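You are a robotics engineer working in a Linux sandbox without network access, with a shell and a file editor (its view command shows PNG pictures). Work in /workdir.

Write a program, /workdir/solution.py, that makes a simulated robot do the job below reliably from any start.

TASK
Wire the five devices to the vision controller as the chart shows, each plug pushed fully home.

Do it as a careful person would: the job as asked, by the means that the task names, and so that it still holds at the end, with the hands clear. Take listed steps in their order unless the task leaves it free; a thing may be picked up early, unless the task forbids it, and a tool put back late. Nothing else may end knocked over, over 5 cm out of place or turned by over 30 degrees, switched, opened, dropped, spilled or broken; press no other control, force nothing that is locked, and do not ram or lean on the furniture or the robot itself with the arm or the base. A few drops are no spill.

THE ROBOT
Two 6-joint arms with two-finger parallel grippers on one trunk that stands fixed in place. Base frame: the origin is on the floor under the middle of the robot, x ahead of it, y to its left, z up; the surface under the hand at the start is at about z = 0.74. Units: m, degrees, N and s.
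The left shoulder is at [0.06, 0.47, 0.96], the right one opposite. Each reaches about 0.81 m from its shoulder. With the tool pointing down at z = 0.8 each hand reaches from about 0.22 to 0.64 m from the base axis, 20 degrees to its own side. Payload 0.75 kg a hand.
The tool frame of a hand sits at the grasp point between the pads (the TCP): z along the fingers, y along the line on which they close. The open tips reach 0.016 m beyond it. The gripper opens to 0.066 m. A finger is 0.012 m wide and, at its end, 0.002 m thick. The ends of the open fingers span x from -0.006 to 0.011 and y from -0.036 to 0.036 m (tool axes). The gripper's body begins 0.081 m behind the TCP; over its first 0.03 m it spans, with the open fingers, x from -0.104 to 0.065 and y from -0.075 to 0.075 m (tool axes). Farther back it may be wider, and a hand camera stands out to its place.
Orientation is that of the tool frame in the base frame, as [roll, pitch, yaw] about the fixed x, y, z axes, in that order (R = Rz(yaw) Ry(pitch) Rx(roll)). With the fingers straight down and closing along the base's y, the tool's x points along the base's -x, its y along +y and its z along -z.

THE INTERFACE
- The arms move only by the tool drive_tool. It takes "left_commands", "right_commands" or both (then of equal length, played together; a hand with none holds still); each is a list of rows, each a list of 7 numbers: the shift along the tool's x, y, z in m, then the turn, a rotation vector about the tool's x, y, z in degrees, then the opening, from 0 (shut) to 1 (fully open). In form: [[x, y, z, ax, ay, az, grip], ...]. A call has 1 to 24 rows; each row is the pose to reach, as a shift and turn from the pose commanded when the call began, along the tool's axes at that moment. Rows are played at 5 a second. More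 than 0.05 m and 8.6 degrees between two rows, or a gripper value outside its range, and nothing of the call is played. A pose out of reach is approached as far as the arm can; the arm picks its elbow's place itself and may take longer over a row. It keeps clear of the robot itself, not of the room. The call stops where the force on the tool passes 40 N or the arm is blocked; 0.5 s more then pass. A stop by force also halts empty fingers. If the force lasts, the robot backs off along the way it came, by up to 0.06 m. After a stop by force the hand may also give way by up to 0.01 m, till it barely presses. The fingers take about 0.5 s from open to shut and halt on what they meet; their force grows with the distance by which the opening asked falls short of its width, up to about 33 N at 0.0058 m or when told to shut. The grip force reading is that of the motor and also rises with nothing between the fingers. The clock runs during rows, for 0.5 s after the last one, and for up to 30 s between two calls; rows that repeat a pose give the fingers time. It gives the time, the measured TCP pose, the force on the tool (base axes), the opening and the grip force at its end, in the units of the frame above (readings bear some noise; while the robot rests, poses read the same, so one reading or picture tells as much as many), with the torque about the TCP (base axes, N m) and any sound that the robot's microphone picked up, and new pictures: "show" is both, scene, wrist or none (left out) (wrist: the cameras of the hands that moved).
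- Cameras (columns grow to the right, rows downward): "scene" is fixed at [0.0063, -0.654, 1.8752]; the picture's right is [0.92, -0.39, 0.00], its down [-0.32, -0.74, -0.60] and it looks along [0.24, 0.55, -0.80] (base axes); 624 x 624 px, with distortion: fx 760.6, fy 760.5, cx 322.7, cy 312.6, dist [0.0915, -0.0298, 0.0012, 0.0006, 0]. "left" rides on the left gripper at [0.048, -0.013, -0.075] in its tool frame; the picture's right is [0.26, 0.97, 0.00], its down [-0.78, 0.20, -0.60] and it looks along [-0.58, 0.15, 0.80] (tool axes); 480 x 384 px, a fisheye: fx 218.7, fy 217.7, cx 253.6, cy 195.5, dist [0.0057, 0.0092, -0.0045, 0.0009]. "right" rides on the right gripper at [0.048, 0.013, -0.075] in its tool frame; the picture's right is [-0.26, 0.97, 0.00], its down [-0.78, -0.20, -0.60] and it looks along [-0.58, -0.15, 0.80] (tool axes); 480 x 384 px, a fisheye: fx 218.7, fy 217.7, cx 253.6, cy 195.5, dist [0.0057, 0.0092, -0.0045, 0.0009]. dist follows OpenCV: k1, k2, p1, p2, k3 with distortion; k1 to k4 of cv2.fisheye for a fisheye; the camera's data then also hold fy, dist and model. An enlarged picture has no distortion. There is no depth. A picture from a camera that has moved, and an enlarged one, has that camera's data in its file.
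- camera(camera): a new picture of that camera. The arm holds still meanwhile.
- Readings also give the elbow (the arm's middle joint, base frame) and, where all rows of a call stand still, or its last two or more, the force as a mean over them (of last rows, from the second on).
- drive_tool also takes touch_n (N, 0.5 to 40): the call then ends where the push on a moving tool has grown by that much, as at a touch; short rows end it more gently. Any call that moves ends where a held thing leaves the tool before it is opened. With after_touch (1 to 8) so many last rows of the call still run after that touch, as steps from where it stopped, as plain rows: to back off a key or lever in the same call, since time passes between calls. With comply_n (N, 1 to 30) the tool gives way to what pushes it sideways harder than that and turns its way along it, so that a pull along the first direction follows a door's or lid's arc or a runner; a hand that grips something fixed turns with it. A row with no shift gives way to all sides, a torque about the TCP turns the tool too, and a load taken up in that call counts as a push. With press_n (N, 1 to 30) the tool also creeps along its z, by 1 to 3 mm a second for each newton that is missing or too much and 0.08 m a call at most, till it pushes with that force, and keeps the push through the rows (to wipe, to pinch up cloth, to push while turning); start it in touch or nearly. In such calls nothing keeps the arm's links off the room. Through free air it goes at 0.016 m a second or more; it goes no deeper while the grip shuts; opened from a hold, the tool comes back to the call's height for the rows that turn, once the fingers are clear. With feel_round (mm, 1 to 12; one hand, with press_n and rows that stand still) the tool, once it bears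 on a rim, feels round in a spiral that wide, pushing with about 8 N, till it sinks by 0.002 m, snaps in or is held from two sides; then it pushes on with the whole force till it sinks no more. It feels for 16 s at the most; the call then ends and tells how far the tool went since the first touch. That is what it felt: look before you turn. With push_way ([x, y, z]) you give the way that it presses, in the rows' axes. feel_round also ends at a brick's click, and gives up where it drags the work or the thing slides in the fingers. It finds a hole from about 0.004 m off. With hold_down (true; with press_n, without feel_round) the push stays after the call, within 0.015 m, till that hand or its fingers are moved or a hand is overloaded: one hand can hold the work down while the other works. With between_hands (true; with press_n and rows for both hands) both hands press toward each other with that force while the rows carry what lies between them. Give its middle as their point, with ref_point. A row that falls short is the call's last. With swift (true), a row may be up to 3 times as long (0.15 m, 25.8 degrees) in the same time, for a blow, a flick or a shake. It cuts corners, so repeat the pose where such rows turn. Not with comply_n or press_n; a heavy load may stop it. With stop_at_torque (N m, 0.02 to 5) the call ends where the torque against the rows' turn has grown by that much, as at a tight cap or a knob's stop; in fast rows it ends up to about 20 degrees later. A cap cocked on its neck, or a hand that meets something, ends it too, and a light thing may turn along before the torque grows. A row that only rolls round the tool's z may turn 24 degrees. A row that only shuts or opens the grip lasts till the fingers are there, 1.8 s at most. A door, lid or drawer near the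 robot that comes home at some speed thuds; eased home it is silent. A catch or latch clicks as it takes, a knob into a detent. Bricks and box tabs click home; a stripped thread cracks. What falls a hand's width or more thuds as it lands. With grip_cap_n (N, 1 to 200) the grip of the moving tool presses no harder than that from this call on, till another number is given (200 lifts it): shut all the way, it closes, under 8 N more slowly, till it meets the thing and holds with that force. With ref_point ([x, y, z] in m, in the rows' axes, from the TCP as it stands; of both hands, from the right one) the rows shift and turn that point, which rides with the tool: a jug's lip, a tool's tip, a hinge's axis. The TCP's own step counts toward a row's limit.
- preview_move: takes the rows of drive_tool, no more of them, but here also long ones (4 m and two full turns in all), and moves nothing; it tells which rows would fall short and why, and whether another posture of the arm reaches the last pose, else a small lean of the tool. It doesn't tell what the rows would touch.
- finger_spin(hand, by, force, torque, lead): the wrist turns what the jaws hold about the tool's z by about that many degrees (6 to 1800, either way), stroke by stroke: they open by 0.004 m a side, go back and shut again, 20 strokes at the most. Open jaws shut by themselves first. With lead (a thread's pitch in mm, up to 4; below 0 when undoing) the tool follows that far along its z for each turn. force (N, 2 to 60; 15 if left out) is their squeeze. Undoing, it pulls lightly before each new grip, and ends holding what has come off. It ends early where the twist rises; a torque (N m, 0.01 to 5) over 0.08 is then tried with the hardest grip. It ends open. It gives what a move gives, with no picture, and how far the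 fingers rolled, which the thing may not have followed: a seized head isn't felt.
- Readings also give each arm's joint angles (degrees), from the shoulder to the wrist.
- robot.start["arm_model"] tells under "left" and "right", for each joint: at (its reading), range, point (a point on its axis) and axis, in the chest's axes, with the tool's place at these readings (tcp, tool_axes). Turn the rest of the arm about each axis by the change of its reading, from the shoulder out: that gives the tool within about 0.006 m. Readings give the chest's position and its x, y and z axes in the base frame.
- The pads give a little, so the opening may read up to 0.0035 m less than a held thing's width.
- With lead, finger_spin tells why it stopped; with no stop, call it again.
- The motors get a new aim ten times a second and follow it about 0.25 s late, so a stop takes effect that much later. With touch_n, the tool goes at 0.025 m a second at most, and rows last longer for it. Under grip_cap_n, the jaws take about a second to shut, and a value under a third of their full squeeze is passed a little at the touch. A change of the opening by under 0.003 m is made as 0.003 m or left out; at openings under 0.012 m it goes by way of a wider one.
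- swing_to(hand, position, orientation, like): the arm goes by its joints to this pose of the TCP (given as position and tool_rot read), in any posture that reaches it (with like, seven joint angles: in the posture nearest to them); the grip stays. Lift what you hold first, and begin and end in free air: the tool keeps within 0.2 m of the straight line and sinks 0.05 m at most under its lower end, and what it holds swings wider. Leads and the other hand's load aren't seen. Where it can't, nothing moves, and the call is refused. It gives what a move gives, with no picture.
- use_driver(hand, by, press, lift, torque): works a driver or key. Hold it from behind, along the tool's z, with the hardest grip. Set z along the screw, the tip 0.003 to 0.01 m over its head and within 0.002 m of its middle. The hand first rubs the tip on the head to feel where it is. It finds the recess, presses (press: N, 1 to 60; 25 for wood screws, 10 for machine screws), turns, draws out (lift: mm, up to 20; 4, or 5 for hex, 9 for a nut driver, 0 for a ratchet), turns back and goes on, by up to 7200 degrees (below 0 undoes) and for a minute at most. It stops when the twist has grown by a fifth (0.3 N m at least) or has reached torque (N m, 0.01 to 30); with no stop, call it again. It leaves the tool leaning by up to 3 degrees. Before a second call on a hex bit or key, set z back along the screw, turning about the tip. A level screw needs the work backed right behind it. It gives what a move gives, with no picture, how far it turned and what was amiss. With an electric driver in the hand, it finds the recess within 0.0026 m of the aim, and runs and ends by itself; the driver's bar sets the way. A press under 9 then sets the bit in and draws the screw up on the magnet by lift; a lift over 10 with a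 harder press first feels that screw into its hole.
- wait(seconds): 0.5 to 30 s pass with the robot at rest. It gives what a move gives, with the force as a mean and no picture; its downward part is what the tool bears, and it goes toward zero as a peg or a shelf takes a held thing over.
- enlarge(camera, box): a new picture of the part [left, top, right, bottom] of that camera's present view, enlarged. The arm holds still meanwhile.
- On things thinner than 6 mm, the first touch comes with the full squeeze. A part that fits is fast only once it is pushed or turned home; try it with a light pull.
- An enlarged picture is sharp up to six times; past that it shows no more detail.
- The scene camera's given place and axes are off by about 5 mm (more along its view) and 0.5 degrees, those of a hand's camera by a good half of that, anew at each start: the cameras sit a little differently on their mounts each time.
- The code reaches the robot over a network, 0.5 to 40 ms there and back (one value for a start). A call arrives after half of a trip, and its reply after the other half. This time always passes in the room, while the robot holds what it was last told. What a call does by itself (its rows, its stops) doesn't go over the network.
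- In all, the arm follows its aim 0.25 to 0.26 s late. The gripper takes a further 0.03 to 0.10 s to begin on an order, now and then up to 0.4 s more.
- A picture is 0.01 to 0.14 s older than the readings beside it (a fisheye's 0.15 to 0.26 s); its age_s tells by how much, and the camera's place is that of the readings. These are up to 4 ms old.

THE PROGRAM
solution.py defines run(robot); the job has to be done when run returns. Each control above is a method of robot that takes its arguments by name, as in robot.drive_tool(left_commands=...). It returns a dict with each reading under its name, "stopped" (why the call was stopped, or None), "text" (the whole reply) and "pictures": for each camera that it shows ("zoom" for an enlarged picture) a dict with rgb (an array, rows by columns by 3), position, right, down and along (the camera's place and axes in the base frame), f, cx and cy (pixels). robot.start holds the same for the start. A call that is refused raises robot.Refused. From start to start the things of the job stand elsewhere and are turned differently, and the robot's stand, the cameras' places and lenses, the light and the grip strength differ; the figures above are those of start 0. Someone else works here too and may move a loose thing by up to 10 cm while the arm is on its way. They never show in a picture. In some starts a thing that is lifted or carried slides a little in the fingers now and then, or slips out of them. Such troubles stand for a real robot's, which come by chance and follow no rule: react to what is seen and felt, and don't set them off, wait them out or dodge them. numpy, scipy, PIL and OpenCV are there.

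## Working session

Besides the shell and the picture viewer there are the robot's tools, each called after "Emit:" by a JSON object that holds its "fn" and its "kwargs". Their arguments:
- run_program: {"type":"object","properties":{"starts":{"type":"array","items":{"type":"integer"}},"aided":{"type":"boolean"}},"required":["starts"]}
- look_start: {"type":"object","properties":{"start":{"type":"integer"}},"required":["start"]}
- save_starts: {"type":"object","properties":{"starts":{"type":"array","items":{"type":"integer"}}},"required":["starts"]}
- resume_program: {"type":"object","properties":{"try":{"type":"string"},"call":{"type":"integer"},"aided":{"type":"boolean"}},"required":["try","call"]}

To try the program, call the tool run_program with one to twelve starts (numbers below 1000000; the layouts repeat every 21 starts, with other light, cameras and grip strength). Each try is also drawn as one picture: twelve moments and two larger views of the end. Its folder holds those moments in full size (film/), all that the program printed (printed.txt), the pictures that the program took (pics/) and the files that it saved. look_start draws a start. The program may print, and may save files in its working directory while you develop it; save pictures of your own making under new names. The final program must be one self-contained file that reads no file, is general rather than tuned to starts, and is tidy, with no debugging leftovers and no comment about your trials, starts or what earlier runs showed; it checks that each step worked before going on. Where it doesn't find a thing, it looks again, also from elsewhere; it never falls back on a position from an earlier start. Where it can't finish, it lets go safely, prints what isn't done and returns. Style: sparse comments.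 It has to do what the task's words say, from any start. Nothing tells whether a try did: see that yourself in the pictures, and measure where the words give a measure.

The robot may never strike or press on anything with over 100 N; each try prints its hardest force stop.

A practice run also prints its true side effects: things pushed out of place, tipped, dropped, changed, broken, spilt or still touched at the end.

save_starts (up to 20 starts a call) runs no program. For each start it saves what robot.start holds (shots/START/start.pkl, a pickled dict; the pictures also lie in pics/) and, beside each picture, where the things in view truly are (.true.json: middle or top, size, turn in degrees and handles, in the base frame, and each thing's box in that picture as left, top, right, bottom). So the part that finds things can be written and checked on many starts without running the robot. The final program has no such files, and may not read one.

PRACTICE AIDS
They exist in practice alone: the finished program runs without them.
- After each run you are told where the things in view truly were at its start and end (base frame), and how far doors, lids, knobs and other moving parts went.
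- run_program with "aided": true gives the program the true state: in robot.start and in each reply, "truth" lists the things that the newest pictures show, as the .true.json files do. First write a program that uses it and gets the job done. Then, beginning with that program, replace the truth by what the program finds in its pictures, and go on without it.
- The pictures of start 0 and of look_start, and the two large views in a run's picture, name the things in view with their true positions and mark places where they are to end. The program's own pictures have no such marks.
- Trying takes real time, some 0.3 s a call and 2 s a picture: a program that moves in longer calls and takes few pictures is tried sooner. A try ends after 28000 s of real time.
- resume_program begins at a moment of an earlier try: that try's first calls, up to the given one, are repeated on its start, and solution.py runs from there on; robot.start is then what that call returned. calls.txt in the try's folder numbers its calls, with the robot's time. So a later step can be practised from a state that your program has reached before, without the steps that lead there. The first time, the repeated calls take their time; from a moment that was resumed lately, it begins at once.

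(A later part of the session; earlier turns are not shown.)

```bash
cd /workdir; cat src/70_plugging.py
```

```text
# ---------------------------------------------------------------- finding, picking and laying plugs

HOVER = 0.05
SPARE = 0.009
LIFT = 0.004
FRONT, REAR = 0.003, 0.023
ROLLED = 15 * DEG


def stature(shape, roll):
    return shape.height * abs(np.cos(roll)) + shape.width * abs(np.sin(roll))


def grasp(shape, pitch, lean=0.0, back=0.016, roll=0.0):
    """The tool's pose in the level frame of a plug or a cord that lies on the table."""
    T = shift(-back) @ tool_axes(pitch, 0, lean) @ frame(None, -PAD)
    lowest = place(T, np.concatenate(fingers(shape.width + SPARE)))[:, 2].min()
    return shift(z=max(0, 0.5 * MM - stature(shape, roll) / 2 - lowest)) @ T


def above(T, height):
    """The tool raised in the plane of its pads."""
    y = T[:3, 1]
    return frame(None, height * unit([0, 0, 1] - y[2] * y)) @ T


def strain(q):
    return 10.0 if ease(q) <= 0 else 2 * np.exp(-ease(q) / (8 * DEG))


def leaning(lean):
    """The cost of a sideways lean; a steep one may push the thing away."""
    return 3.5 * abs(lean) + 25 * max(0, abs(lean) - 20 * DEG)


def squared(held):
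    """The pose that the closing pads give a plug: midway between them and square to them."""
    x, y = unit(held[:3, 0] * [1, 0, 1]), [0, 1, 0]
    return frame(np.c_[x, y, np.cross(x, y)], held[:3, 3] * [1, 0, 1])


def roll_in_hand(kind, held, width):
    """The roll of a plug between the pads, from its pose before they closed and from their width."""
    roll = -wrap(2 * np.arctan2(held[1, 2], held[1, 1])) / 2
    if not kind.round and width < (kind.width + kind.height) / 2 - 1.2 * MM:
        return np.pi / 2
    if kind.round or np.cos(4 * roll) > -0.5 and -0.002 < width - kind.width < 0.001:
        return 0.0
    return np.copysign(max(abs(roll), 20 * DEG), roll)


def about(kind, R):
    return frame(None, kind.middle) @ R @ frame(None, -kind.middle)


def flat(P, kind):
    return level(P @ frame(None, kind.middle)) @ frame(None, -kind.middle)


def fit_plug(arm, pic, kind, P, prior, reaches=(16, 8, 5, 3, 3), covers=()):
    """A plug's pose from its outline, and the share of the outline that was seen."""
    T, _, share = fit_outline(pic, inv(arm.camera) @ P, prior, plug_outline(pic, kind, [*arm.finger_covers(pic), *covers]),
                              lambda v: likeness(v, kind.colour, arm.wood), reaches)
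    return arm.camera @ T, share


def likely_lies(arm, pic, kind, frames):
    """Poses round these level frames, rolled and tilted, at which the plug's shape best covers its colour."""
    like = cv2.resize(likeness(pic.rgb, kind.colour, arm.wood), None, fx=0.25, fy=0.25, interpolation=cv2.INTER_AREA)
    padded, shifts = np.pad(np.float32(like), 12, 'edge'), np.stack(np.meshgrid(*[np.arange(-12, 13)] * 2), -1).reshape(-1, 2)
    back, lies = inv(arm.camera), []

    def paint(T, *solids):
        image = np.zeros(like.shape, np.uint8)
        for solid in solids:
            cv2.fillConvexPoly(image, np.int32(4 * (hull(pic, T, solid)[1] - 1.5)), 1, shift=4)
        return image

    for P, yaw, tilt, roll in product(frames, (0, -14, 14), (0, -18, 18, 36), [0] if kind.round else (0, 45, -45, 90)):
        T = back @ P @ about(kind, turn(2, yaw * DEG) @ turn(1, tilt * DEG) @ turn(0, roll * DEG))
        if pic.inside(pic.project(place(T, kind.middle)), 40):
            body, whole = paint(T, kind.body, kind.sleeve), paint(T, kind.body, kind.sleeve, kind.stub, kind.pin)
            rim = cv2.dilate(body, np.ones((9, 9), np.uint8)) > whole
            shape = np.float32(body / body.sum() - rim / max(rim.sum(), 1))
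            score = cv2.matchTemplate(padded, shape, cv2.TM_CCORR).ravel() - 0.004 * np.linalg.norm(shifts, axis=1)
            by = 4 * shifts[score.argmax()] / pic.f * place(T, kind.middle)[2]
            lies.append((score.max(), arm.camera @ shift(*by) @ T))
    return [Q for _, Q in sorted(lies, key=lambda lie: -lie[0])[:8]]


def fit_lying(arm, pic, kind, P, known, frames):
    """The pose and share of a plug near the level frame P or a known pose; cords may have raised it to one of the frames."""
    def fit(guess, slack, doubt=0.0):
        Q, share = fit_plug(arm, pic, kind, guess, spread(0.004, np.array([slack, slack, 8]) * DEG), (16, 10, 6, 4, 3, 3))
        return Q, share - doubt

    def turned(roll, tilt, slack):
        rise = 0.012 * np.sin(tilt) + np.sin(roll) ** 2 * (kind.width - kind.height) / 2
        return fit(shift(z=rise) @ P @ about(kind, turn(1, tilt) @ turn(0, roll)), slack, 0.02 * (roll != 0) + 0.02 * (tilt != 0))

    fits = [turned(roll * DEG, 0, 7) for roll in ([0] if kind.round else [0, 90])] + [fit(Q, 7, 0.03) for Q in known]
    if max(share for _, share in fits) < 0.9:
        rolls = [0] if kind.round else [0, 30, -30, 60, -60, 90]
        fits += [turned(roll * DEG, tilt * DEG, 15) for roll in rolls for tilt in (0, 18)]
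    if max(share for _, share in fits) < 0.75:
        raised = [fit(Q, 15, 0.04) for Q in likely_lies(arm, pic, kind, frames)]
        raised += [fit(Q, 7, 0.04) for Q, share in raised if share > 0.4]
        fits += [(Q, share) for Q, share in raised if share > 0.65]
    Q, share = max(fits, key=lambda f: f[1])
    show_plug(arm, pic, kind, Q)  #D
    log('lying', [round(float(f[1]), 2) for f in fits[:2]], share, lie(Q))  #D
    return Q, share


class Handle:
    """A place to take a loose end by: its plug or boot, `back` behind the front and `lift` higher than usual, or its cord."""

    def __init__(self, end, at, shape, back=0.0, lift=0.0, along=0.0):
        self.end, self.at, self.shape, self.back, self.lift, self.along = end, at, shape, back, lift, along
        self.point, self.style, self.body = place(at, [-back, 0, 0]), (shape, lift), shape is end.kind
        self.near = end if shape is CORD else end.close_up
        self.roll, self.rolled = self.near.roll * self.body, abs(end.close_up.roll) > ROLLED

    def tool(self, pitch, lean):
        return shift(z=self.lift) @ grasp(self.shape, pitch, lean, self.back, self.roll)

    def pose(self, pitch, lean):
        """The tool's pose in the room, where nothing lies lower than on the table."""
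        return shift(z=max(0, TABLE + self.shape.height / 2 - self.at[2, 3])) @ self.at @ self.tool(pitch, lean)

    def leans(self):
        """The sideways leans at which both fingers still get down beside it."""
        depth = self.shape.height - self.lift - (0.0015 if self.shape.round else 0.0055)
        most = np.arcsin(depth / (self.shape.width + SPARE)) if self.body else (45 if self.shape is BOOT else 25) * DEG
        most += 10 * DEG * (self.body and self.rolled and not self.lift)
        return [a for a in np.arange(-40, 41, 10) * DEG if abs(a) <= most]

    def skew(self, lean):
        """The cost of a lean: the pads had best meet a pair of faces squarely."""
        return leaning(lean) + 1.5 * abs(np.sin(2 * (lean - self.roll))) * self.body

    def hindrance(self):
        """The share of the place for the fingers that other leads take up."""
        half, floor = self.shape.width / 2, max(TABLE, self.at[2, 3] - 0.008)
        span = -self.back - 0.008, -self.back + 0.008
        across = self.near.share(self.at, span, half - MM, floor + self.shape.height)
        if self.lift:
            return across
        strand = any(abs(i * CORD_STEP - self.along) > 0.03 and np.linalg.norm((F[:3, 3] - self.point)[:2]) < half + 0.011
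                     for i, F in enumerate(self.near.cord))
        return max(across, 0.15 * strand, self.near.share(self.at, span, half + 0.007, floor + CORD_RADIUS))

    def overhang(self, z):
        """The same for cords that hang at this height, which only a view from high above can tell."""
        at = self.at if self.shape is CORD else self.end.plug
        return self.end.share(at, (-self.back - 0.008, -self.back + 0.008), self.shape.width / 2 + 0.007, z)

    def covered(self):
        """Whether something lies across the plug ahead of the fingers."""
        return self.shape is CORD or self.near.share(self.at, (-self.back, self.end.kind.tip), 0.004, TABLE + self.shape.height) > 0.06

    def tows(self):
        """Whether the plug trails over the table instead of coming up with the hand."""
        return self.along > 0.06 or not self.end.seen

    def forward(self):
        """1 where the handle's x points to the plug, else -1."""
        return np.sign(self.at[:3, 0] @ self.end.cord[int(self.along / CORD_STEP)][:3, 0]) if self.shape is CORD else 1


class Bench(Cell):
    """The loose ends on the table."""

    def __init__(self, robot):
        super().__init__(robot)
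        self.failed, self.phantoms, self.close_ups, self.steps = [], [], [], dict.fromkeys(KINDS, 0)

    def seats(self, kind):
        return [self.socket(y) for y, k in self.seated.items() if k is kind]

    def overlook(self, y, opening=0.0):
        for arm in self.arms.values():
            self.park(arm)
            if opening:
                arm.grip(opening, rows=2)
        return [View(arm, arm.look([0.33, y * SIDE[arm.hand], TABLE], (210, 180)), self.rig) for arm in self.arms.values()]

    def loose_ends(self, kind):
        """Looks over the table for the ends of this lead that aren't plugged in."""
        seats, views, found = self.seats(kind), [], []
        for y, opening in ((0.17, 0), (0.42, 0.066)):
            for view in self.overlook(y, opening):
                views.append(view)
                found += [(score - 0.3 * abs(P[1, 3] - view.eye[1]), P, view) for score, P in view.plugs(kind, seats)
                          if score > 0.5 + 0.15 * sum(apart(P, Q, kind) < 0.012 for Q in self.phantoms)]
            found = distinct(found, kind)[:2 - len(seats)]
            if sum(f[0] > 0.6 for f in found) == 2 - len(seats):
                break
        ends = [End(kind, sorted(views, key=lambda v: v is not view), P, doubt=ramp(score, 0.65, 0.5)) for score, P, view in found]
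        for end, (P, close_up) in product(ends, self.close_ups):
            if close_up.kind is kind and apart(P, end.plug, kind) < 0.008:
                end.closer = close_up
        if len(ends) + len(seats) < 2:
            ends += self.hidden_ends(kind, views, [end.plug for end in ends])
        show_table(self, views, ends)  #D
        log('ends', kind.colour, *['%.2f' % f[0] for f in found], *[(e.seen, fmt(lie(e.plug)[[0, 1, 5]]), len(e.cord)) for e in ends])  #D
        return ends

    def strands(self, kind, views, plugs):
        """Stretches of this lead's cord, each from where it goes out of sight, and the views that show it.

        First come those that leave a known plug, then all others, both ways round."""
        for P, back, aside in product(plugs, (0.006, 0.025), (0, 0.01, -0.01)):
            boot = place(P, [-kind.length - back, aside, 0])
            order = sorted(views, key=lambda v: abs(v.eye[1] - boot[1]) + (v.read(v.open, boot[None, None]).item() < 0.9))
            start = order[0].ground(order[0].pixels(boot), CORD_Z)
            yield backward(trace(order, kind.colour, start, heading(P) + np.pi, kind.reach, 0.05)), order
        grid = table_grid((0.18, -0.6), (self.rig[0, 3] - 0.02, 0.6), 2 * MM, CORD_Z)
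        seen = cv2.blur(look_up(views, [view.colours[kind.colour] for view in views], grid), (3, 3))
        for _ in range(4):
            start = grid.reshape(-1, 3)[seen.argmax()]
            order = sorted(views, key=lambda v: abs(v.eye[1] - start[1]))
            cord = max((trace(order, kind.colour, start, a, kind.reach, 0.05) for a in np.arange(6) * 60 * DEG), key=len)
            if cord:
                cord = backward(trace(order, kind.colour, start, heading(cord[0]), kind.reach, 0.05)) + cord
            for X in [start] + [F[:3, 3] for F in cord]:
                seen[np.linalg.norm(grid - X, axis=-1) < 0.012] = 0
            yield from ((cord, order), (backward(cord), order))

    def hidden_ends(self, kind, views, plugs):
        """The places where the cord goes out of sight, the likeliest first."""
        ends, known = [], [(P, 0.025) for P in plugs] + [(S, 0.05) for S in self.seats(kind)]
        for cord, order in self.strands(kind, views, plugs + self.seats(kind)):
            if len(cord) > 12 and all(np.linalg.norm((cord[0] - P)[:2, 3]) > gap for P, gap in known):
                ends.append(End(kind, order, cord[0], cord, doubt=len(ends)))
                known.append((cord[0], 0.05))
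            if len(ends) == 4:
                break
        return ends

    def handles(self, end):
        """The places by which this end can be taken, each with a cost."""
        kind, handles = end.kind, []
        if end.seen:
            at = flat(end.close_up.plug, kind)
            handles += [(cost, Handle(end, at, kind, back, lift)) for cost, back, lift in (
                (0, 0.016, 0), (0.6, 0.021, 0), (1, 0.011, 0), (1, REAR, 0), (2, FRONT, 0),
                (1.5, 0.016, LIFT), (2, REAR, LIFT), (2, 0.009, LIFT))]
            handles.append((2.5, Handle(end, at, BOOT, kind.length + 0.009)))
        for i in range(3, min(len(end.cord), 70), 2):
            handles += [(3 + 0.12 * i + k / 3, Handle(end, end.cord[i] @ turn(2, k * np.pi), CORD, along=i * CORD_STEP)) for k in (0, 1)]
        costs = []
        for cost, handle in handles:
            hindrance = self.hindrance(handle)
            misses = [np.linalg.norm(handle.point - point) for style, point in self.failed if style == handle.style]
            handle.clear = hindrance < 0.06 + self.daring(kind)
            cost += 40 * hindrance + 2 * (not handle.clear) + sum(4 * (d < 0.007) + 1.0 * (d < 0.02) for d in misses)
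            costs.append((cost, handle))
        return costs

    def hindrance(self, handle):
        """How much is in the fingers' way, counting cords that hang down from their sockets."""
        x, y, _ = place(inv(self.rig), handle.point)
        hanging = 0.045 * ramp(x, -0.19, -0.06) * any(abs(y - seat) < 0.03 - 0.5 * x for seat in self.seated)
        return max([handle.hindrance()] + [handle.overhang(TABLE + z) for z in np.arange(0.012, hanging, 0.008)])

    def daring(self, kind):
        """The longer a lead has resisted, the more may be in the way."""
        return 0.015 * max(0, self.steps[kind.colour] - 5)

    def is_free(self, handle):
        log('hindrance', handle.back, handle.hindrance())  #D
        return handle.hindrance() < 0.08 + self.daring(handle.end.kind)

    def can_pick(self, arm, T, width):
        return all(self.reaches(arm, above(T, z), width + SPARE) for z in (0, HOVER))

    def easiest(self, handle, choices):
        """Of these choices (cost, arm, pitch, lean, ...), the cheapest with which the handle can be reached."""
        options = []
        for cost, arm, pitch, lean, *rest in choices:
            T = handle.pose(pitch, lean)
            q = arm.posture(T)
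            if ease(q) > 0:
                options.append((cost + strain(q), T, arm, pitch, lean, *rest))
        options.sort(key=lambda o: o[0])
        return next(((o[0], *o[2:]) for o in options if self.can_pick(o[2], o[1], handle.shape.width)), None)

    def hover(self, arm, T, width):
        return self.travel(arm, T, width + SPARE, step=0.048)

    def find_plug(self, arm, handle, pitch, lean):
        """The handle as it shows from just above, if the plug is still there and clear."""
        if not self.hover(arm, above(handle.pose(pitch, lean), HOVER), handle.shape.width):
            return None
        kind, P, view = handle.end.kind, handle.at, View(arm, arm.look(handle.point, 160), self.rig)
        middle = place(P, kind.middle)[:2]
        found = [Q for _, Q in view.plugs(kind, self.seats(kind), middle - 0.035, middle + 0.035)
                 if apart(P, Q, kind) < 0.025 and abs(wrap(heading(Q) - heading(P))) < 35 * DEG]
        ray = handle.end.line_of_sight(handle.point)
        raised = [frame(None, z * MM * ray) @ P for z in (1, 7, 14, 22, 31)]
        known = [handle.end.closer.plug] if handle.end.closer else []
        P, share = fit_lying(arm, view.pic, kind, (found + [P])[0], known, raised)
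        if share < (0.35 if found else 0.6):
            log('gone')  #D
            self.phantoms.append(handle.end.plug)
            return None
        end = End(kind, [view], P)
        self.close_ups.append((handle.end.plug, end))
        if abs(end.roll) > ROLLED and handle.near is handle.end:
            log('ROLLED', end.roll / DEG)  #D
            return None
        for back in [handle.back] + [0.016, 0.021] * (FRONT < handle.back < REAR):
            seen = Handle(end, flat(P, kind), handle.shape, back, handle.lift)
            if self.is_free(seen):
                return seen
        log('blocked')  #D
        show('blocked', view.pic, mask=end.images[0])  #D
        return None

    def spot_cord(self, arm, end, F, G, hover, low, high):
        """Where two views show the cord that seemed to be at F, between these heights over it on the first line of sight."""
        T, ray, views = above(F @ G, hover), end.line_of_sight(F[:3, 3]), []
        if not self.reaches(arm, T, CORD.width + SPARE, 0) or not self.hover(arm, T, CORD.width):
            return None, None
        asides = [T @ shift(0, y * SIDE[arm.hand]) for y in (-0.028, 0.028, -0.018, 0.018)]
        for aside in [A for A in asides if self.reaches(arm, A, CORD.width + SPARE)][:1] + [None]:
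            views.append(View(arm, arm.look(F[:3, 3] + ray * (low + high) / 3, 160 + 80 * (hover > HOVER)), self.rig))
            if aside is not None:
                arm.move(aside)
        across = np.arange(-4, 4.1, 0.5) * MM
        profile = np.where(np.abs(across) < CORD_RADIUS, 1 / 9, -0.5 / 8)
        line = np.stack(np.meshgrid(np.arange(-10, 11, 5) * MM, across, 0.0, indexing='ij'), -1).reshape(-1, 3)
        ys, zs = (v.reshape(-1, 1) for v in np.meshgrid(np.arange(-20, 20.1, 0.5) * MM, np.linspace(low, high, 47)))
        spots, best = ys * [0, 1, 0] + zs * (ray @ F[:3, :3]), (0.45, None)
        for yaw in np.arange(-40, 41, 5) * DEG:
            X = place(F, spots)[:, None] + line @ (F @ turn(2, yaw))[:3, :3].T
            score = sum(view.read(view.colours[end.kind.colour], X).reshape(len(spots), 5, -1).mean(1) @ profile for view in views) / 2
            score -= (10 * np.abs(ys) + 0.12 * np.abs(zs) / high).ravel() + 0.2 * abs(yaw)
            if score.max() > best[0]:
                best = score.max(), F @ frame(None, spots[score.argmax()]) @ turn(2, yaw)
        if best[1] is None: log('gone'); show('nocord', views[0].pic)  #D
        else: log('cord', best[0], lie(inv(F) @ best[1])); show('cord', views[0].pic, (views[0].back @ best[1], [CORD.body]))  #D
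        return best[1], views[0]

    def find_cord(self, arm, handle, pitch, lean):
        """The handle as it shows from just above, if the cord is still there, on the table or over it, and clear."""
        end, G = handle.end, handle.tool(pitch, lean)
        F, view = self.spot_cord(arm, end, handle.at, G, HOVER, -0.006, 0.04)
        if F is None:
            F, view = self.spot_cord(arm, end, handle.at, G, 3 * HOVER, 0.02, 0.12)
            if F is not None:
                F, view = self.spot_cord(arm, end, F, G, HOVER, -0.015, 0.015)
        if F is None:
            return None
        piece = [F @ shift(x) for x in np.arange(-3, 4) * CORD_STEP]
        seen = Handle(End(end.kind, [view], F @ shift(0.2), piece), F, CORD, along=0.015)
        if not self.is_free(seen): log('blocked')  #D
        return seen if self.is_free(seen) else None

    def pick(self, arm, handle, pitch, lean):
        """Takes hold of the handle; returns it as found, its frame in the tool and the plug's roll in that frame, or None."""
        shape, kind = handle.shape, handle.end.kind
        seen = (self.find_cord if shape is CORD else self.find_plug)(arm, handle, pitch, lean)
        if seen is None:
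            return None
        F, G = seen.at, seen.tool(pitch, lean)
        if not self.reaches(arm, seen.pose(pitch, lean), shape.width + SPARE, -0.002):
            log('cannot reach')  #D
            return None
        arm.move(above(F @ G, 0.016), step=0.02)
        if shape is CORD:
            P, G = F, shift(z=-2 * MM) @ above(G, -np.clip(F[2, 3] - CORD_Z, 0, 0.006))
        else:
            pic = arm.look(place(F, kind.middle), 120)
            P, share = fit_lying(arm, pic, kind, F, [seen.end.plug], [F])
            keep('close', arm, pic, kind, P)  #D
            if share < 0.35:
                log('gone')  #D
                return None
            F = flat(P, kind)
        arm.move(F @ G, step=0.008, learn=0)
        self.close_ups = []
        log('down', lie(arm.pose)[:3] - lie(F @ G)[:3], arm.force)  #D
        sink = SPARE / (2 if handle.body else 1) * abs(np.sin(lean))
        if (arm.pose - F @ G)[2, 3] < (0.005 if handle.body else 0.008) and arm.play([shift(z=-sink) @ arm.command] * 3, 0):
            log('grip', arm.width * 1000)  #D
            if not handle.body and 0.0013 < arm.width < shape.width + (0.009 if shape is BOOT else 0.002):
                return seen, inv(arm.pose) @ P, 0.0
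            if handle.body and -0.0033 < arm.width - kind.height < (0.002 if kind.round else np.hypot(kind.width, kind.height) - MM - kind.height):
                log('inhand', roll_in_hand(kind, inv(arm.pose) @ P, arm.width) / DEG)  #D
                return seen, squared(inv(arm.pose) @ P), roll_in_hand(kind, inv(arm.pose) @ P, arm.width)
        show('badgrip', arm.look(handle.point, 120))  #D
        self.let_go(arm, shape)
        return None

    def let_go(self, arm, shape):
        arm.grip(max(arm.width, shape.width) + SPARE, rows=2)
        arm.move(above(arm.pose, 0.03) @ shift(z=-0.015), step=0.015, hold=0, learn=0)

    def spots(self, z):
        return table_grid((0.27, -0.48), (self.rig[0, 3] - 0.09, 0.561), 0.015, z).reshape(-1, 3)

    def carried(self, handle):
        """Where a plug that comes up with the hand would stay put: (cost, its pose, the handle's)."""
        P, anchor = level(handle.end.plug), handle.end.behind(handle.along + 0.16)
        drawn, hold = P[:3, 3] - anchor, inv(P) @ handle.at
        for X in self.spots(P[2, 3]):
            way, far = X - anchor, np.linalg.norm(X - P[:3, 3])
            swing = wrap(np.arctan2(way[1], way[0]) - np.arctan2(drawn[1], drawn[0]))
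            cost = 3 * far + 0.7 * abs(swing) + 15 * max(0, np.linalg.norm(drawn) - np.linalg.norm(way))
            for a in np.array([0, -20, 20] if far > 0.03 else []) * DEG:
                Z = frame(None, X) @ turn(2, heading(P) + swing + a)
                yield cost + 0.7 * abs(a), Z, Z @ hold

    def towed(self, handle):
        """The same for a plug that trails behind the hand."""
        end, back = handle.end, turn(2, np.pi * (handle.forward() < 0))
        trailing = handle.along + (0.036 if end.seen else max(0.08, end.kind.reach - len(end.cord) * CORD_STEP))
        for X in self.spots(CORD_Z):
            way = end.plug[:3, 3] - X
            if np.linalg.norm(way) > handle.along + 0.08:
                F = frame(None, X) @ turn(2, np.arctan2(way[1], way[0]))
                Z = F @ shift(trailing)
                cost = 1 + 2 * np.linalg.norm(X - handle.point) + 12 * max(0, trailing + 0.04 - np.linalg.norm(way))
                yield cost + 15 * min(0.15, max(0, 0.26 - Z[0, 3])), Z, F @ back

    def resting_place(self, arm, handle, held, takers, other):
        """Where to lay a held end so that it lies free, on its side of the other end, for a hand that serves its socket."""
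        end, kind = handle.end, handle.end.kind
        seats, side = [S[:3, 3] for S in self.seats(kind)], SIDE[takers[0][1].hand]
        # A cord that seems to run straight to the seated plug was followed onto the wrong strand at a crossing.
        short = not end.seen or handle.along > 0 and any(np.linalg.norm(end.cord[-1][:3, 3] - S) < 0.09 for S in seats)
        traced = len(end.cord) * CORD_STEP + sum(np.linalg.norm(F[:3, 3] - S) for F in end.cord[-1:] for S in seats)
        tether = min(traced if short else np.inf, kind.reach) - 0.06 - handle.along
        failed = np.array([point for _, point in self.failed] + [np.zeros(3)])
        places = []
        for cost, Z, F in self.towed(handle) if handle.tows() else self.carried(handle):
            X = Z[:3, 3]
            cost += (5 if handle.tows() else 20) * max(0, 0.08 - side * X[1])
            cost += 15 * np.clip(0.3 - X[0], 0, 0.04) + 0.5 * min(4, np.sum(np.linalg.norm(failed - X, axis=1) < 0.06))
            if other and other.seen:
                cost += min(4, 60 * max(0, 0.03 - np.sign(end.offside(other, end.plug[:3, 3])) * end.offside(other, X)))
                cost += 10 * max(0, np.linalg.norm(X - other.plug[:3, 3]) - 0.28) + 10 * end.endangers(other, X)
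            if all(np.linalg.norm(F[:3, 3] - S) < tether for S in seats):
                places.append((cost, Z, F @ inv(held)))
        best, footprint = (30, None), table_grid((-0.04, -0.02), (0.013, 0.0201), 0.002, 0)
        for cost, Z, T in sorted(places, key=lambda p: p[0]):
            if cost > best[0]:
                break
            cost += strain(arm.posture(T)) / 2
            if end.seen and cost < best[0]:
                cost += 30 * end.clutter(place(shift(z=CORD_Z - Z[2, 3]) @ Z, footprint), 0.03)
            for a in () if handle.tows() else (-15 * DEG, 15 * DEG):
                if cost < best[0]:
                    cost += min(strain(taker.posture(Z @ turn(2, a) @ grasp(kind, pitch))) for _, taker, pitch, _ in takers[:3]) / 3
            if cost < best[0] and self.can_pick(arm, T, handle.shape.width):
                best = cost, T
        return best

    def hoisting(self, arm, handle):
        """Poses that draw a hanging end back onto the table: level at first, then up over the seated plug and down to one side."""
        kind, grip, poses = handle.end.kind, handle.point, []
        pivot = ([place(S, [-0.04, 0, 0]) for S in self.seats(kind)] + [np.array([self.rig[0, 3] - 0.04, grip[1], SOCKET_Z])])[0]
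        radius, azimuth = np.linalg.norm((grip - pivot)[:2]) - 0.015, np.arctan2(*(grip - pivot)[1::-1])
        swing = wrap(np.pi + np.sign(DEVICES[kind.device]) * 60 * DEG - azimuth)
        for far, rise, share in ((0.75, 8, 0), (0.5, 15, 0), (0.3, 45, 0), (0.6, 72, 0), (1, 88, 0.5),
                                 (1, 65, 1), (1, 42, 1), (1, 20, 1), (1, -5, 1)):
            X = pivot + far * radius * (turn(2, azimuth + share * swing) @ turn(1, -rise * DEG))[:3, 0]
            bearing = turn(2, np.arctan2(*(X - shoulder(arm.hand))[1::-1]))
            upright = turn(2, heading(handle.at) + share * swing) @ grasp(CORD, 0, 0, 0)
            choices = [(frame(None, X) @ bearing @ turn(1, -tilt) @ inv(bearing) @ upright, tilt) for tilt in np.arange(0, 61, 10) * DEG]
            choices = [(strain(arm.posture(T)) + tilt, T) for T, tilt in choices if self.reaches(arm, T, CORD.width + SPARE)]
            poses += [min(choices, key=lambda c: c[0])[1]] if choices else []
        return poses

    def lay(self, arm, shape, T):
        """Lays what the hand holds down with the tool at T; a cord is let go clear of the table."""
        T = shift(z=0.006 if shape in (CORD, BOOT) else 0) @ T
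        if arm.width > 0.001 and self.travel(arm, shift(z=0.025) @ T, step=0.025):
            arm.move(shift(z=MM) @ T, step=0.008, learn=0)
        log('lay', lie(T), arm.width * 1000)  #D
        self.let_go(arm, shape)
```

```bash
cd /workdir; cat src/80_job.py
```

```text
# ---------------------------------------------------------------- plugging in

# newtons, and degrees by which the plug is rocked
PUSHES = ((6, 0), (10, 0), (13, 0), (16, 0), (19, 0), (22, 0), (22, 1.5), (22, -1.5), (25, 0), (25, 2), (25, -2), (28, 0))


class Plugging(Handover):

    def align(self, arm, kind, held, y, belief):
        """Looks between the fingers: corrects the arm's pose by the lettering and the plug's by its outline."""
        pic = arm.look((place(self.rig, [0, y, 0.016]) + place(arm.pose @ held, kind.middle)) / 2, 140)
        guess = inv(self.rig) @ arm.camera
        if belief is None:
            prior = spread(0.003, 0.5 * DEG)
        else:
            step = inv(guess) @ belief[0]
            drift = spread(0.2 * MM + 0.015 * np.linalg.norm(step[:3, 3]), 0.1 * DEG)
            prior = np.linalg.inv(adjoint(step) @ np.linalg.inv(belief[1]) @ adjoint(step).T + np.linalg.inv(drift))
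        camera, info, good = fit_face([pic], guess, prior, (0.006, 0.002, 0.0012))
        before = arm.pose @ held @ shift(kind.tip)  #D
        arm.stands_at(self.rig @ camera)
        log('face', len(good), (arm.pose @ held @ shift(kind.tip) - before)[:3, 3] * 1000)  #D
        return self.refit(arm, pic, kind, held), (camera, prior + info)

    def refit(self, arm, pic, kind, held):
        """The plug's pose in the fingers, or None where it doesn't show there."""
        if not arm.holds(kind):
            return None
        close = spread((0.002, 0.0005, 0.0015), np.array([2, 4, 1]) * DEG)
        wide = spread((0.004, 0.0007, 0.003), np.array([3, 10, 2]) * DEG)
        fits = [fit_plug(arm, pic, kind, arm.pose @ held, close, (12, 8, 5, 3, 3))]
        for angles in ((-10, 10), (-25, 25, -40, 40)):
            if max(share for _, share in fits) < 0.7:
                guesses = [frame(None, PAD) @ turn(1, a * DEG) @ frame(None, -PAD) @ held @ shift(x)
                           for x in (-0.003, 0.003) for a in angles]
                fits += [fit_plug(arm, pic, kind, arm.pose @ guess, wide, (24, 16, 8, 5, 3, 3)) for guess in guesses]
        P, share = max(fits, key=lambda f: f[1])
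        show_plug(arm, pic, kind, P)  #D
        log('held', share, inv(held) @ inv(arm.pose) @ P)  #D
        return inv(arm.pose) @ P if share > 0.4 else None

    def at(self, kind, held, y, roll, depth, up=0.0):
        """The tool's pose with the held plug's tip that deep in the socket at y."""
        return self.socket(y) @ shift(depth - kind.tip, 0, up) @ turn(0, roll) @ inv(held)

    def tip(self, arm, kind, held, y):
        """Where the held plug's tip is in the frame of the socket at y."""
        return place(inv(self.socket(y)) @ arm.pose @ held, [kind.tip, 0, 0])

    def push(self, arm, T, nose, newtons, way=None):
        """Heads for T, ready to bear that force on the nose along the sockets' axis; the waist gives 6.3 N m at most."""
        q = arm.posture(T)
        if q is None:
            return False
        along, across = self.rig[:3, 0] @ jacobian(arm.hand, q, nose), self.rig[:3, 1] @ jacobian(arm.hand, q, nose)
        sideways = (np.clip(newtons * along[0], -6.3, 6.3) - newtons * along[0]) / across[0]
        return arm.follow([q], step=0.012, torque=newtons * along + sideways * across, way=way, learn=0)

    def press_home(self, arm, kind, held, y, roll, way=None, most=28):
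        """Pushes a plug that has entered its socket harder and harder until it snaps in."""
        heard, nose = len(self.heard), place(held, [kind.tip / 2, 0, 0])
        for newtons, rock in PUSHES:
            depth = min(self.tip(arm, kind, held, y)[0] + 0.004, kind.tip + MM)
            T = self.socket(y) @ turn(2, rock * DEG) @ inv(self.socket(y)) @ self.at(kind, held, y, roll, depth)
            moved = self.push(arm, T, nose, newtons, way)
            log('push', newtons, lie(inv(self.socket(y)) @ arm.pose @ held @ shift(kind.tip)), arm.force)  #D
            astray = np.linalg.norm(self.tip(arm, kind, held, y)[1:]) > 0.004
            if not moved or astray or 'snap' in self.heard[heard:] or newtons >= most or np.linalg.norm(arm.force) > 37:
                break
        self.push(arm, arm.pose, nose, 5)
        log('relax', self.tip(arm, kind, held, y) * 1000, arm.force)  #D
        return 'snap' in self.heard[heard:]

    def insert(self, arm, kind, held, y, roll):
        """Plugs the held plug into the socket at y; returns whether to leave it there, and the grip on it."""
        belief = None

        def at(depth, up=0.0):
            return self.at(kind, held, y, roll, depth, up)

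        def tip():
            return self.tip(arm, kind, held, y)

        def look():
            nonlocal held, belief
            found, belief = self.align(arm, kind, held, y, belief)
            held = held if found is None else found
            return found is not None

        def state(tag): log(tag, lie(inv(self.socket(y)) @ arm.pose @ held @ shift(kind.tip)), 'F', arm.force, 'w', arm.width * 1000)  #D
        if not self.travel(arm, at(-0.035, 0.02), step=0.025):
            return False, held
        look()
        for attempt in range(4):
            if not arm.holds(kind) or not self.reaches(arm, at(kind.tip), kind.width, 0):
                break
            if attempt or arm.adrift:
                arm.anchor()
            arm.move(at(-0.014, 0.001), step=0.012)
            state('near')  #D
            seen = look()
            way = arm.run_up(at(-0.013), at(-0.005))
            state('at')  #D
            if not (look() or seen and arm.holds(kind)):
                break
            for _ in range(4):
                if np.linalg.norm(tip()[1:]) > 0.45 * MM:
                    way = arm.run_up(at(-0.011), at(-0.003))
                    state('at')  #D
            heard = len(self.heard)
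            for depth, newtons in ((0.001, 0), (0.003, 2), (0.005, 4)):
                if tip()[0] < 0.0025:
                    self.push(arm, at(depth), place(held, [kind.tip, 0, 0]), newtons, way)
                    state('touch')  #D
            if tip()[0] < 0.002 and np.linalg.norm(tip()[1:]) < 0.003:
                arm.feel_round(held[:3, 0])
                state('felt')  #D
            snapped = 'snap' in self.heard[heard:]
            if snapped or tip()[0] > 0.002 and np.linalg.norm(tip()[1:]) < 0.004:
                snapped |= self.press_home(arm, kind, held, y, roll, way, 6 if snapped else 28)
            if not snapped:
                look()
            if snapped or not arm.holds(kind) or tip()[0] > 0.005 and np.linalg.norm(tip()[1:]) < 0.003:
                if not snapped: log('entered')  #D
                return True, held
            state('missed')  #D
            clear = frame(None, -self.rig[:3, 0] * (max(0, tip()[0]) + 0.004)) @ arm.pose
            arm.move(clear, at(-0.02, 0.002), step=0.008, learn=0)
        return False, held

    def seating(self, arm, kind, y, size=170):
        """The plug's pose in the frame of the socket at y, as a picture shows it; None where it shows no plug there."""
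        arm.fix = np.eye(4)
        pic = arm.look(place(self.rig, [-0.01, y, 0.003]), size)
        camera, _, good = fit_face([pic], inv(self.rig) @ arm.camera, spread(0.004, 0.7 * DEG), (0.009, 0.003, 0.0012))
        arm.stands_at(self.rig @ camera)
        fits, prior = [], spread((0.004, 0.0007, 0.0007), np.array([3, 4, 5]) * DEG)
        for out, yaw in product((0, kind.tip / 2), (0, 8, -8)):
            if not fits or max(share for _, share in fits) < 0.8:
                fits.append(fit_plug(arm, pic, kind, self.socket(y) @ turn(2, yaw * DEG) @ shift(-out), prior))
        P, share = max(fits, key=lambda f: f[1])
        show_plug(arm, pic, kind, P)  #D
        log('gap' if size == 170 else 'high', len(good), share, lie(inv(self.socket(y)) @ P))  #D
        return inv(self.socket(y)) @ P if share > 0.45 and len(good) > 2 else None

    def grips(self, kind, y):
        """The ways to serve the socket at y, best first: (cost, arm, pitch, roll about the plug)."""
        grips = []
        for arm in self.arms.values():
            lever = abs(self.socket(y)[1, 3] - shoulder(arm.hand)[1])
            for pitch in np.arange(15, 41, 5) * DEG:
                for roll in np.array([0, -15, -30] if kind.round else [0]) * DEG * SIDE[arm.hand]:
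                    poses = [self.socket(y) @ shift(x, 0, z) @ turn(0, roll) @ grasp(kind, pitch) for x, z in ((0.003, 0), (-0.05, 0.02))]
                    if all(self.reaches(arm, T, kind.width + SPARE) for T in poses):
                        cost = sum(strain(arm.posture(T)) for T in poses) + abs(pitch / DEG - 28) / 15 + abs(roll) * 2 + 5 * lever
                        grips.append((cost, arm, pitch, roll))
        return sorted(grips, key=lambda g: g[0])

    def confirm(self, arm, kind, y, pitch, roll, slack):
        """From just above a plug in its socket: sees that it is home, and pushes it home if it isn't."""
        G, gap = turn(0, roll) @ grasp(kind, pitch), None
        for attempt in range(4):
            S = self.seating(arm, kind, y)
            gap = None if S is None else -S[0, 3]
            if attempt == 3 or gap is not None and gap < slack + 0.25 * MM * attempt:
                break
            if gap is None:
                arm.move(self.socket(y) @ shift(-0.02 - 0.008 * attempt, 0.004 * (-1) ** attempt, 0.045) @ G, opening=0.045)
                continue
            askew = heading(S) * (abs(heading(S)) > 5 * DEG)
            P = self.socket(y) @ shift(-gap) @ turn(2, askew)
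            arm.move(shift(z=0.018) @ P @ G, step=0.015, opening=kind.width + SPARE + 0.02 * abs(askew))
            arm.move(P @ G, step=0.008)
            held = squared(inv(arm.pose) @ P)
            arm.grip(0, rows=3)
            if arm.holds(kind):
                self.press_home(arm, kind, held, y, roll, most=13 + 3 * attempt if gap < 0.002 else 28)
            self.let_go(arm, kind)
        return gap is not None and gap < 0.002

    def revisit(self, kind, y):
        """Goes down to see whether a plug is home in the socket at y."""
        self.seated.pop(y, None)
        _, arm, pitch, roll = self.grips(kind, y)[0]
        arm.fix = np.eye(4)
        self.travel(arm, self.socket(y) @ shift(-0.01, 0, 0.04) @ turn(0, roll) @ grasp(kind, pitch), kind.width + SPARE, 0.88)
        if self.confirm(arm, kind, y, pitch, roll, 0.8 * MM):
            self.seated[y] = kind

    def looks_home(self, kind, y, slack):
        """The same from so high up that the fingers touch no cord, from several sides if in doubt."""
        arm, gaps = self.arms['left' if y > 0 else 'right'], []
        for aside in np.array([0.02, 0.06, -0.02]) * SIDE[arm.hand]:
            arm.fix = np.eye(4)
            poses = [self.socket(y) @ shift(x, aside, 0.105) @ tool_axes(pitch * DEG)
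                     for x, pitch in ((-0.045, 20), (-0.045, 30), (-0.06, 10))]
            T = next((T for T in poses if self.reaches(arm, T, 0.045, 0.015)), None)
            S = self.seating(arm, kind, y, 130) if T is not None and self.travel(arm, T, 0.045, 0.88) else None
            gaps += [] if S is None else [-S[0, 3]]
            if gaps and np.mean(gaps) < slack:
                return True
        return False


# ---------------------------------------------------------------- the job

ORDER = ('white', 'red', 'blue', 'yellow', 'green')


class Errand:
    """A loose end, the socket that it is for, the ways to serve that socket and the cost of doing it first."""

    def __init__(self, job, end, other):
        self.end, self.other, self.cost = end, other, 5 * end.doubt
        sockets = job.free_sockets(end.kind)
        self.y = min(sockets, key=abs)
        if other:
            # The left end goes to the left socket, or the lead would twist; the near socket comes first, to drag it least.
            self.y = max(sockets) if end.offside(other, end.plug[:3, 3]) > 0 else min(sockets)
            self.cost += 4 * (not other.seen) + min(5, 25 * max(0, np.linalg.norm((job.socket(self.y) - other.plug)[:2, 3]) - 0.3))
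            self.cost += 14 * end.endangers(other, job.socket(self.y)[:3, 3])
        self.grips = job.grips(end.kind, self.y)
        self.handles = sorted(job.handles(end), key=lambda h: h[0])


class Job(Plugging):

    def free_sockets(self, kind):
        return [y for y in (DEVICES[kind.device], PORTS[kind.device]) if y not in self.seated]

    def direct(self, errand):
        """The grasps with which the hand that serves the socket takes the plug: (cost, action, its arguments)."""
        for cost, handle in errand.handles:
            suits = handle.back == REAR if handle.rolled else 0.015 < handle.back < 0.022 and not handle.covered()
            if handle.body and handle.clear and suits:
                cost += errand.cost + (1 if handle.rolled else 3 * (handle.lift > 0)) - errand.grips[0][0]
                option = self.easiest(handle, [(cost + c + handle.skew(a), arm, pitch, a, roll)
                                               for c, arm, pitch, roll in errand.grips[:10] for a in handle.leans()])
                if option:
                    yield option[0], self.plug_in, errand, handle, *option[1:]

    def passed(self, errand):
        """The grasps with which the other hand takes the plug by its front to pass it on."""
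        for cost, handle in errand.handles:
            if handle.back == FRONT and handle.clear:
                cost += errand.cost + (-1 if handle.rolled else 6) - errand.grips[0][0]
                grips = {g[1].hand: g for g in errand.grips[::-1]}.values()
                option = self.easiest(handle, [(cost + c + handle.skew(a) + 5 * abs(p + 30 * DEG), self.partner(taker), p, a, pitch)
                                               for c, taker, pitch, _ in grips
                                               for p in np.array([-30, -20, -10]) * DEG for a in handle.leans()])
                if option:
                    yield option[0], self.pass_on, errand, handle, *option[1:]

    def indirect(self, errand, limit):
        """The grasps with which to move an end to a better place, as far as they cost less than the limit."""
        tried = 0
        for cost, handle in errand.handles:
            cost += errand.cost + 2.5 + 3 * handle.rolled + 0.3 * self.steps[handle.end.kind.colour]
            if tried >= 6 or cost + 1 > limit:
                break
            liked = 25 * DEG if handle.body and not handle.lift else 10 * DEG
            pitches = np.array([30, 20, 10, 0, -10, -20][:3 if handle.shape is BOOT else 4 if handle.lift else 6]) * DEG
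            for arm in self.arms.values():
                option = self.easiest(handle, [(cost + 2 * abs(p - liked * (abs(a) < 15 * DEG)) + leaning(a), arm, p, a)
                                               for p in pitches for a in handle.leans()])
                if option and option[0] < limit:
                    tried += 1
                    total, _, pitch, lean = option
                    if handle.end.hangs:
                        goal = self.hoisting(arm, handle)
                        action, price = self.hoist, 2 * (9 - len(goal)) + sum(strain(arm.posture(T)) for T in goal) / 3
                    else:
                        held = inv(handle.tool(pitch, lean * (not handle.body)))
                        price, T = self.resting_place(arm, handle, held, errand.grips, errand.other)
                        action, goal = self.relocate, [] if T is None else T @ held
                    log('option', arm.hand, errand.y, total, price, handle.back, handle.along)  #D
                    if len(goal) and total + price < limit:
                        limit = total + price
                        yield limit, action, errand, handle, arm, pitch, lean, goal

    def put_back(self, errand, handle, arm, held, roll=0.0):
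        arm.fix = np.eye(4)
        T = self.resting_place(arm, handle, held, errand.grips, errand.other)[1]
        self.lay(arm, handle.shape, shift(z=0.004 * (roll != 0)) @ (handle.at @ inv(held) if T is None else T))

    def lift(self, arm, handle):
        """Raises what the hand holds, first drawing it out from under whatever lies across it."""
        if handle.covered() and not handle.tows():
            out = frame(None, -0.04 * handle.forward() * handle.at[:3, 0] + [0, 0, 0.01]) @ arm.pose
            if self.reaches(arm, out, handle.shape.width):
                arm.move(above(arm.pose, 0.008), out, step=0.012, hold=0, learn=0)
        arm.move(above(arm.pose, 0.035), step=0.012, hold=0, learn=0)

    def deliver(self, errand, handle, arm, held, pitch, roll):
        kind, y = handle.shape, errand.y
        entered, held = self.insert(arm, kind, held, y, roll)
        if arm.holds(kind) and not entered:
            self.put_back(errand, handle, arm, held)
            return False
        self.let_go(arm, kind)
        if entered and self.confirm(arm, kind, y, pitch, roll, 1.3 * MM):
            self.seated[y], self.steps[kind.colour] = kind, 0
        return y in self.seated

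    def relay(self, errand, handle, giver, held, rolled, pitch):
        """Passes a plug that is held by its front to the hand that plugs it in."""
        kind, taker = handle.shape, self.partner(giver)
        sides = range(0, 360, 90 if kind.round else 180)
        taken = self.hand_over(giver, held @ turn(0, rolled), taker, kind, pitch, (REAR, REAR + 0.003), sides)
        if taken is None:
            self.put_back(errand, handle, giver, held, rolled)
            return False
        return self.deliver(errand, handle, taker, taken, pitch, 0.0)

    def plug_in(self, errand, handle, arm, pitch, lean, roll):
        log('PLUG', handle.shape.colour, arm.hand, errand.y, lie(handle.at)[[0, 1, 5]], (handle.back, handle.lift), np.array([pitch, lean, roll, handle.roll]) / DEG)  #D
        taken, helper = self.pick(arm, handle, pitch, lean), self.partner(arm)
        if taken is None:
            return False
        seen, held, rolled = taken
        if rolled and seen.back < REAR:
            self.let_go(arm, handle.shape)
            seen.end.roll = rolled
            self.close_ups.append((handle.end.plug, seen.end))
            return False
        self.lift(arm, seen)
        if not rolled:
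            return self.deliver(errand, handle, arm, held, pitch, roll)
        taken = self.hand_over(arm, held @ turn(0, rolled), helper, handle.shape, -25 * DEG, (FRONT, FRONT - 0.002), (90, 270))
        if taken is None:
            self.put_back(errand, handle, arm, held, rolled)
            return False
        return self.relay(errand, handle, helper, taken, np.pi / 2, pitch)

    def pass_on(self, errand, handle, giver, pitch, lean, taker_pitch):
        log('PASS', handle.shape.colour, giver.hand, errand.y, lie(handle.at)[[0, 1, 5]], (handle.back, handle.lift), np.array([pitch, lean, handle.roll, taker_pitch]) / DEG)  #D
        taken = self.pick(giver, handle, pitch, lean)
        if taken is None:
            return False
        self.lift(giver, taken[0])
        return self.relay(errand, handle, giver, *taken[1:], taker_pitch)

    def relocate(self, errand, handle, arm, pitch, lean, F):
        log('MOVE', handle.end.kind.colour, arm.hand, errand.y, lie(handle.at)[[0, 1, 5]], ('tow' if handle.tows() else 'cord') + ' %.3f' % handle.along if handle.shape is CORD else (round(handle.back, 3), handle.lift), np.array([pitch, lean]) / DEG, 'to', lie(F)[[0, 1, 5]])  #D
        taken = self.pick(arm, handle, pitch, lean)
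        if taken is None:
            return False
        seen, held, rolled = taken
        self.lift(arm, handle if handle.shape is CORD else seen)
        T = shift(z=0.004 * (rolled != 0)) @ F @ (inv(held) if handle.body else handle.tool(pitch, lean))
        if self.reaches(arm, shift(z=0.005) @ T, handle.shape.width + SPARE, 0):
            self.lay(arm, handle.shape, T)
        else:
            self.put_back(errand, handle, arm, held, rolled)
        return True

    def hoist(self, errand, handle, arm, pitch, lean, poses):
        log('MOVE', handle.end.kind.colour, arm.hand, errand.y, lie(handle.at)[[0, 1, 5]], 'hoist %.3f' % handle.along, np.array([pitch, lean]) / DEG, len(poses), 'to', lie(poses[-1])[[0, 1, 2]])  #D
        if self.pick(arm, handle, pitch, lean) is None:
            return False
        arm.move(above(arm.pose, 0.03), step=0.012, hold=0, learn=0)
        if not any(arm.move(*poses, step=0.015, learn=0) for _ in range(2)):
            arm.move(poses[-1], step=0.015, learn=0)
        log('lay', lie(arm.pose), arm.width * 1000)  #D
        self.let_go(arm, CORD)
        return True

    def step(self, kind):
        """One move toward this lead's plugs being home."""
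        ends = self.loose_ends(kind)
        for y in self.free_sockets(kind):
            if any(end.shows_at(self.socket(y)) for end in ends):
                log('in socket', y)  #D
                self.revisit(kind, y)
                if y in self.seated:
                    return
        errands = [Errand(self, end, next((e for e in ends if e is not end and (e.seen or end.seen)), None)) for end in ends]
        errands = sorted((errand for errand in errands if errand.grips), key=lambda e: e.cost)
        plans = [plan for errand in errands for plan in (*self.direct(errand), *self.passed(errand))]
        for errand in errands:
            plans += self.indirect(errand, min([plan[0] for plan in plans] + [100]))
        log('errands', *[(e.y, round(float(e.cost), 1)) for e in errands], *['%.1f' % p[0] + p[1].__name__[0] for p in plans])  #D
        if not plans:
            log('NO PLAN')  #D
            self.phantoms, self.close_ups = [], []
            self.steps[kind.colour] += 2
            return
        _, action, errand, handle, *how = min(plans, key=lambda plan: plan[0])
        known, blind = len(self.close_ups), handle.near is handle.end
        # A first close look that only changes the plan isn't a failure.
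        if not action(errand, handle, *how) and not (blind and len(self.close_ups) > known):
            self.failed.append((handle.style, handle.point))

    def stand_down(self):
        """Lays down whatever a hand still holds and raises both hands."""
        for arm in self.arms.values():
            if arm.opening == 0 and arm.width > 0.002:
                x, _, z = place(arm.pose, PAD)
                back = shift(min(0, self.rig[0, 3] - 0.1 - x)) @ arm.pose
                arm.move(back, shift(z=TABLE + 0.01 - z) @ back, step=0.012, learn=0)
                arm.grip(arm.width + SPARE, rows=2)
            self.park(arm)

    def check_all(self, slack):
        """Looks at all plugs that are in and sees to those in doubt; returns whether there was none."""
        self.heard = ''
        doubtful = [(y, kind) for y, kind in sorted(self.seated.items()) if not self.looks_home(kind, y, slack)]
        for y, kind in doubtful:
            self.revisit(kind, y)
        return not doubtful

    def work(self):
        checks = 0
        for _ in range(150):
            pending = [KINDS[c] for c in ORDER if self.free_sockets(KINDS[c]) and self.steps[c] < 30]
            if 'pop' in self.heard:
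                self.check_all(1.2 * MM)
            elif pending:
                kind, checks = min(pending, key=lambda k: self.steps[k.colour] // 12), 0
                checkpoint(self, kind.colour)  #D
                self.steps[kind.colour] += 1
                try:
                    self.step(kind)
                except self.robot.Refused as refusal:
                    print('Refused:', refusal)
                    self.stand_down()
            elif checks == 3 or self.check_all((0.9 + 0.3 * checks) * MM) and 'pop' not in self.heard:
                break
            else:
                checks += 1

    def undone(self):
        return [f'{kind.colour} lead to the {name} {kind.device} socket' for kind in KINDS.values()
                for name, sockets in (("device's", DEVICES), ("controller's", PORTS)) if sockets[kind.device] not in self.seated]


def run(robot):
    job = Job(robot)
    try:
        if job.set_up():
            job.work()
    finally:
        job.stand_down()
        print('Not done: ' + '; '.join(job.undone()) if job.undone() else 'All ten plugs are home.')
        log('SEATED', len(job.seated), job.steps)  #D
        checkpoint(job, 'end')  #D
        show_table(job, job.overlook(0.17), [])  #D
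```

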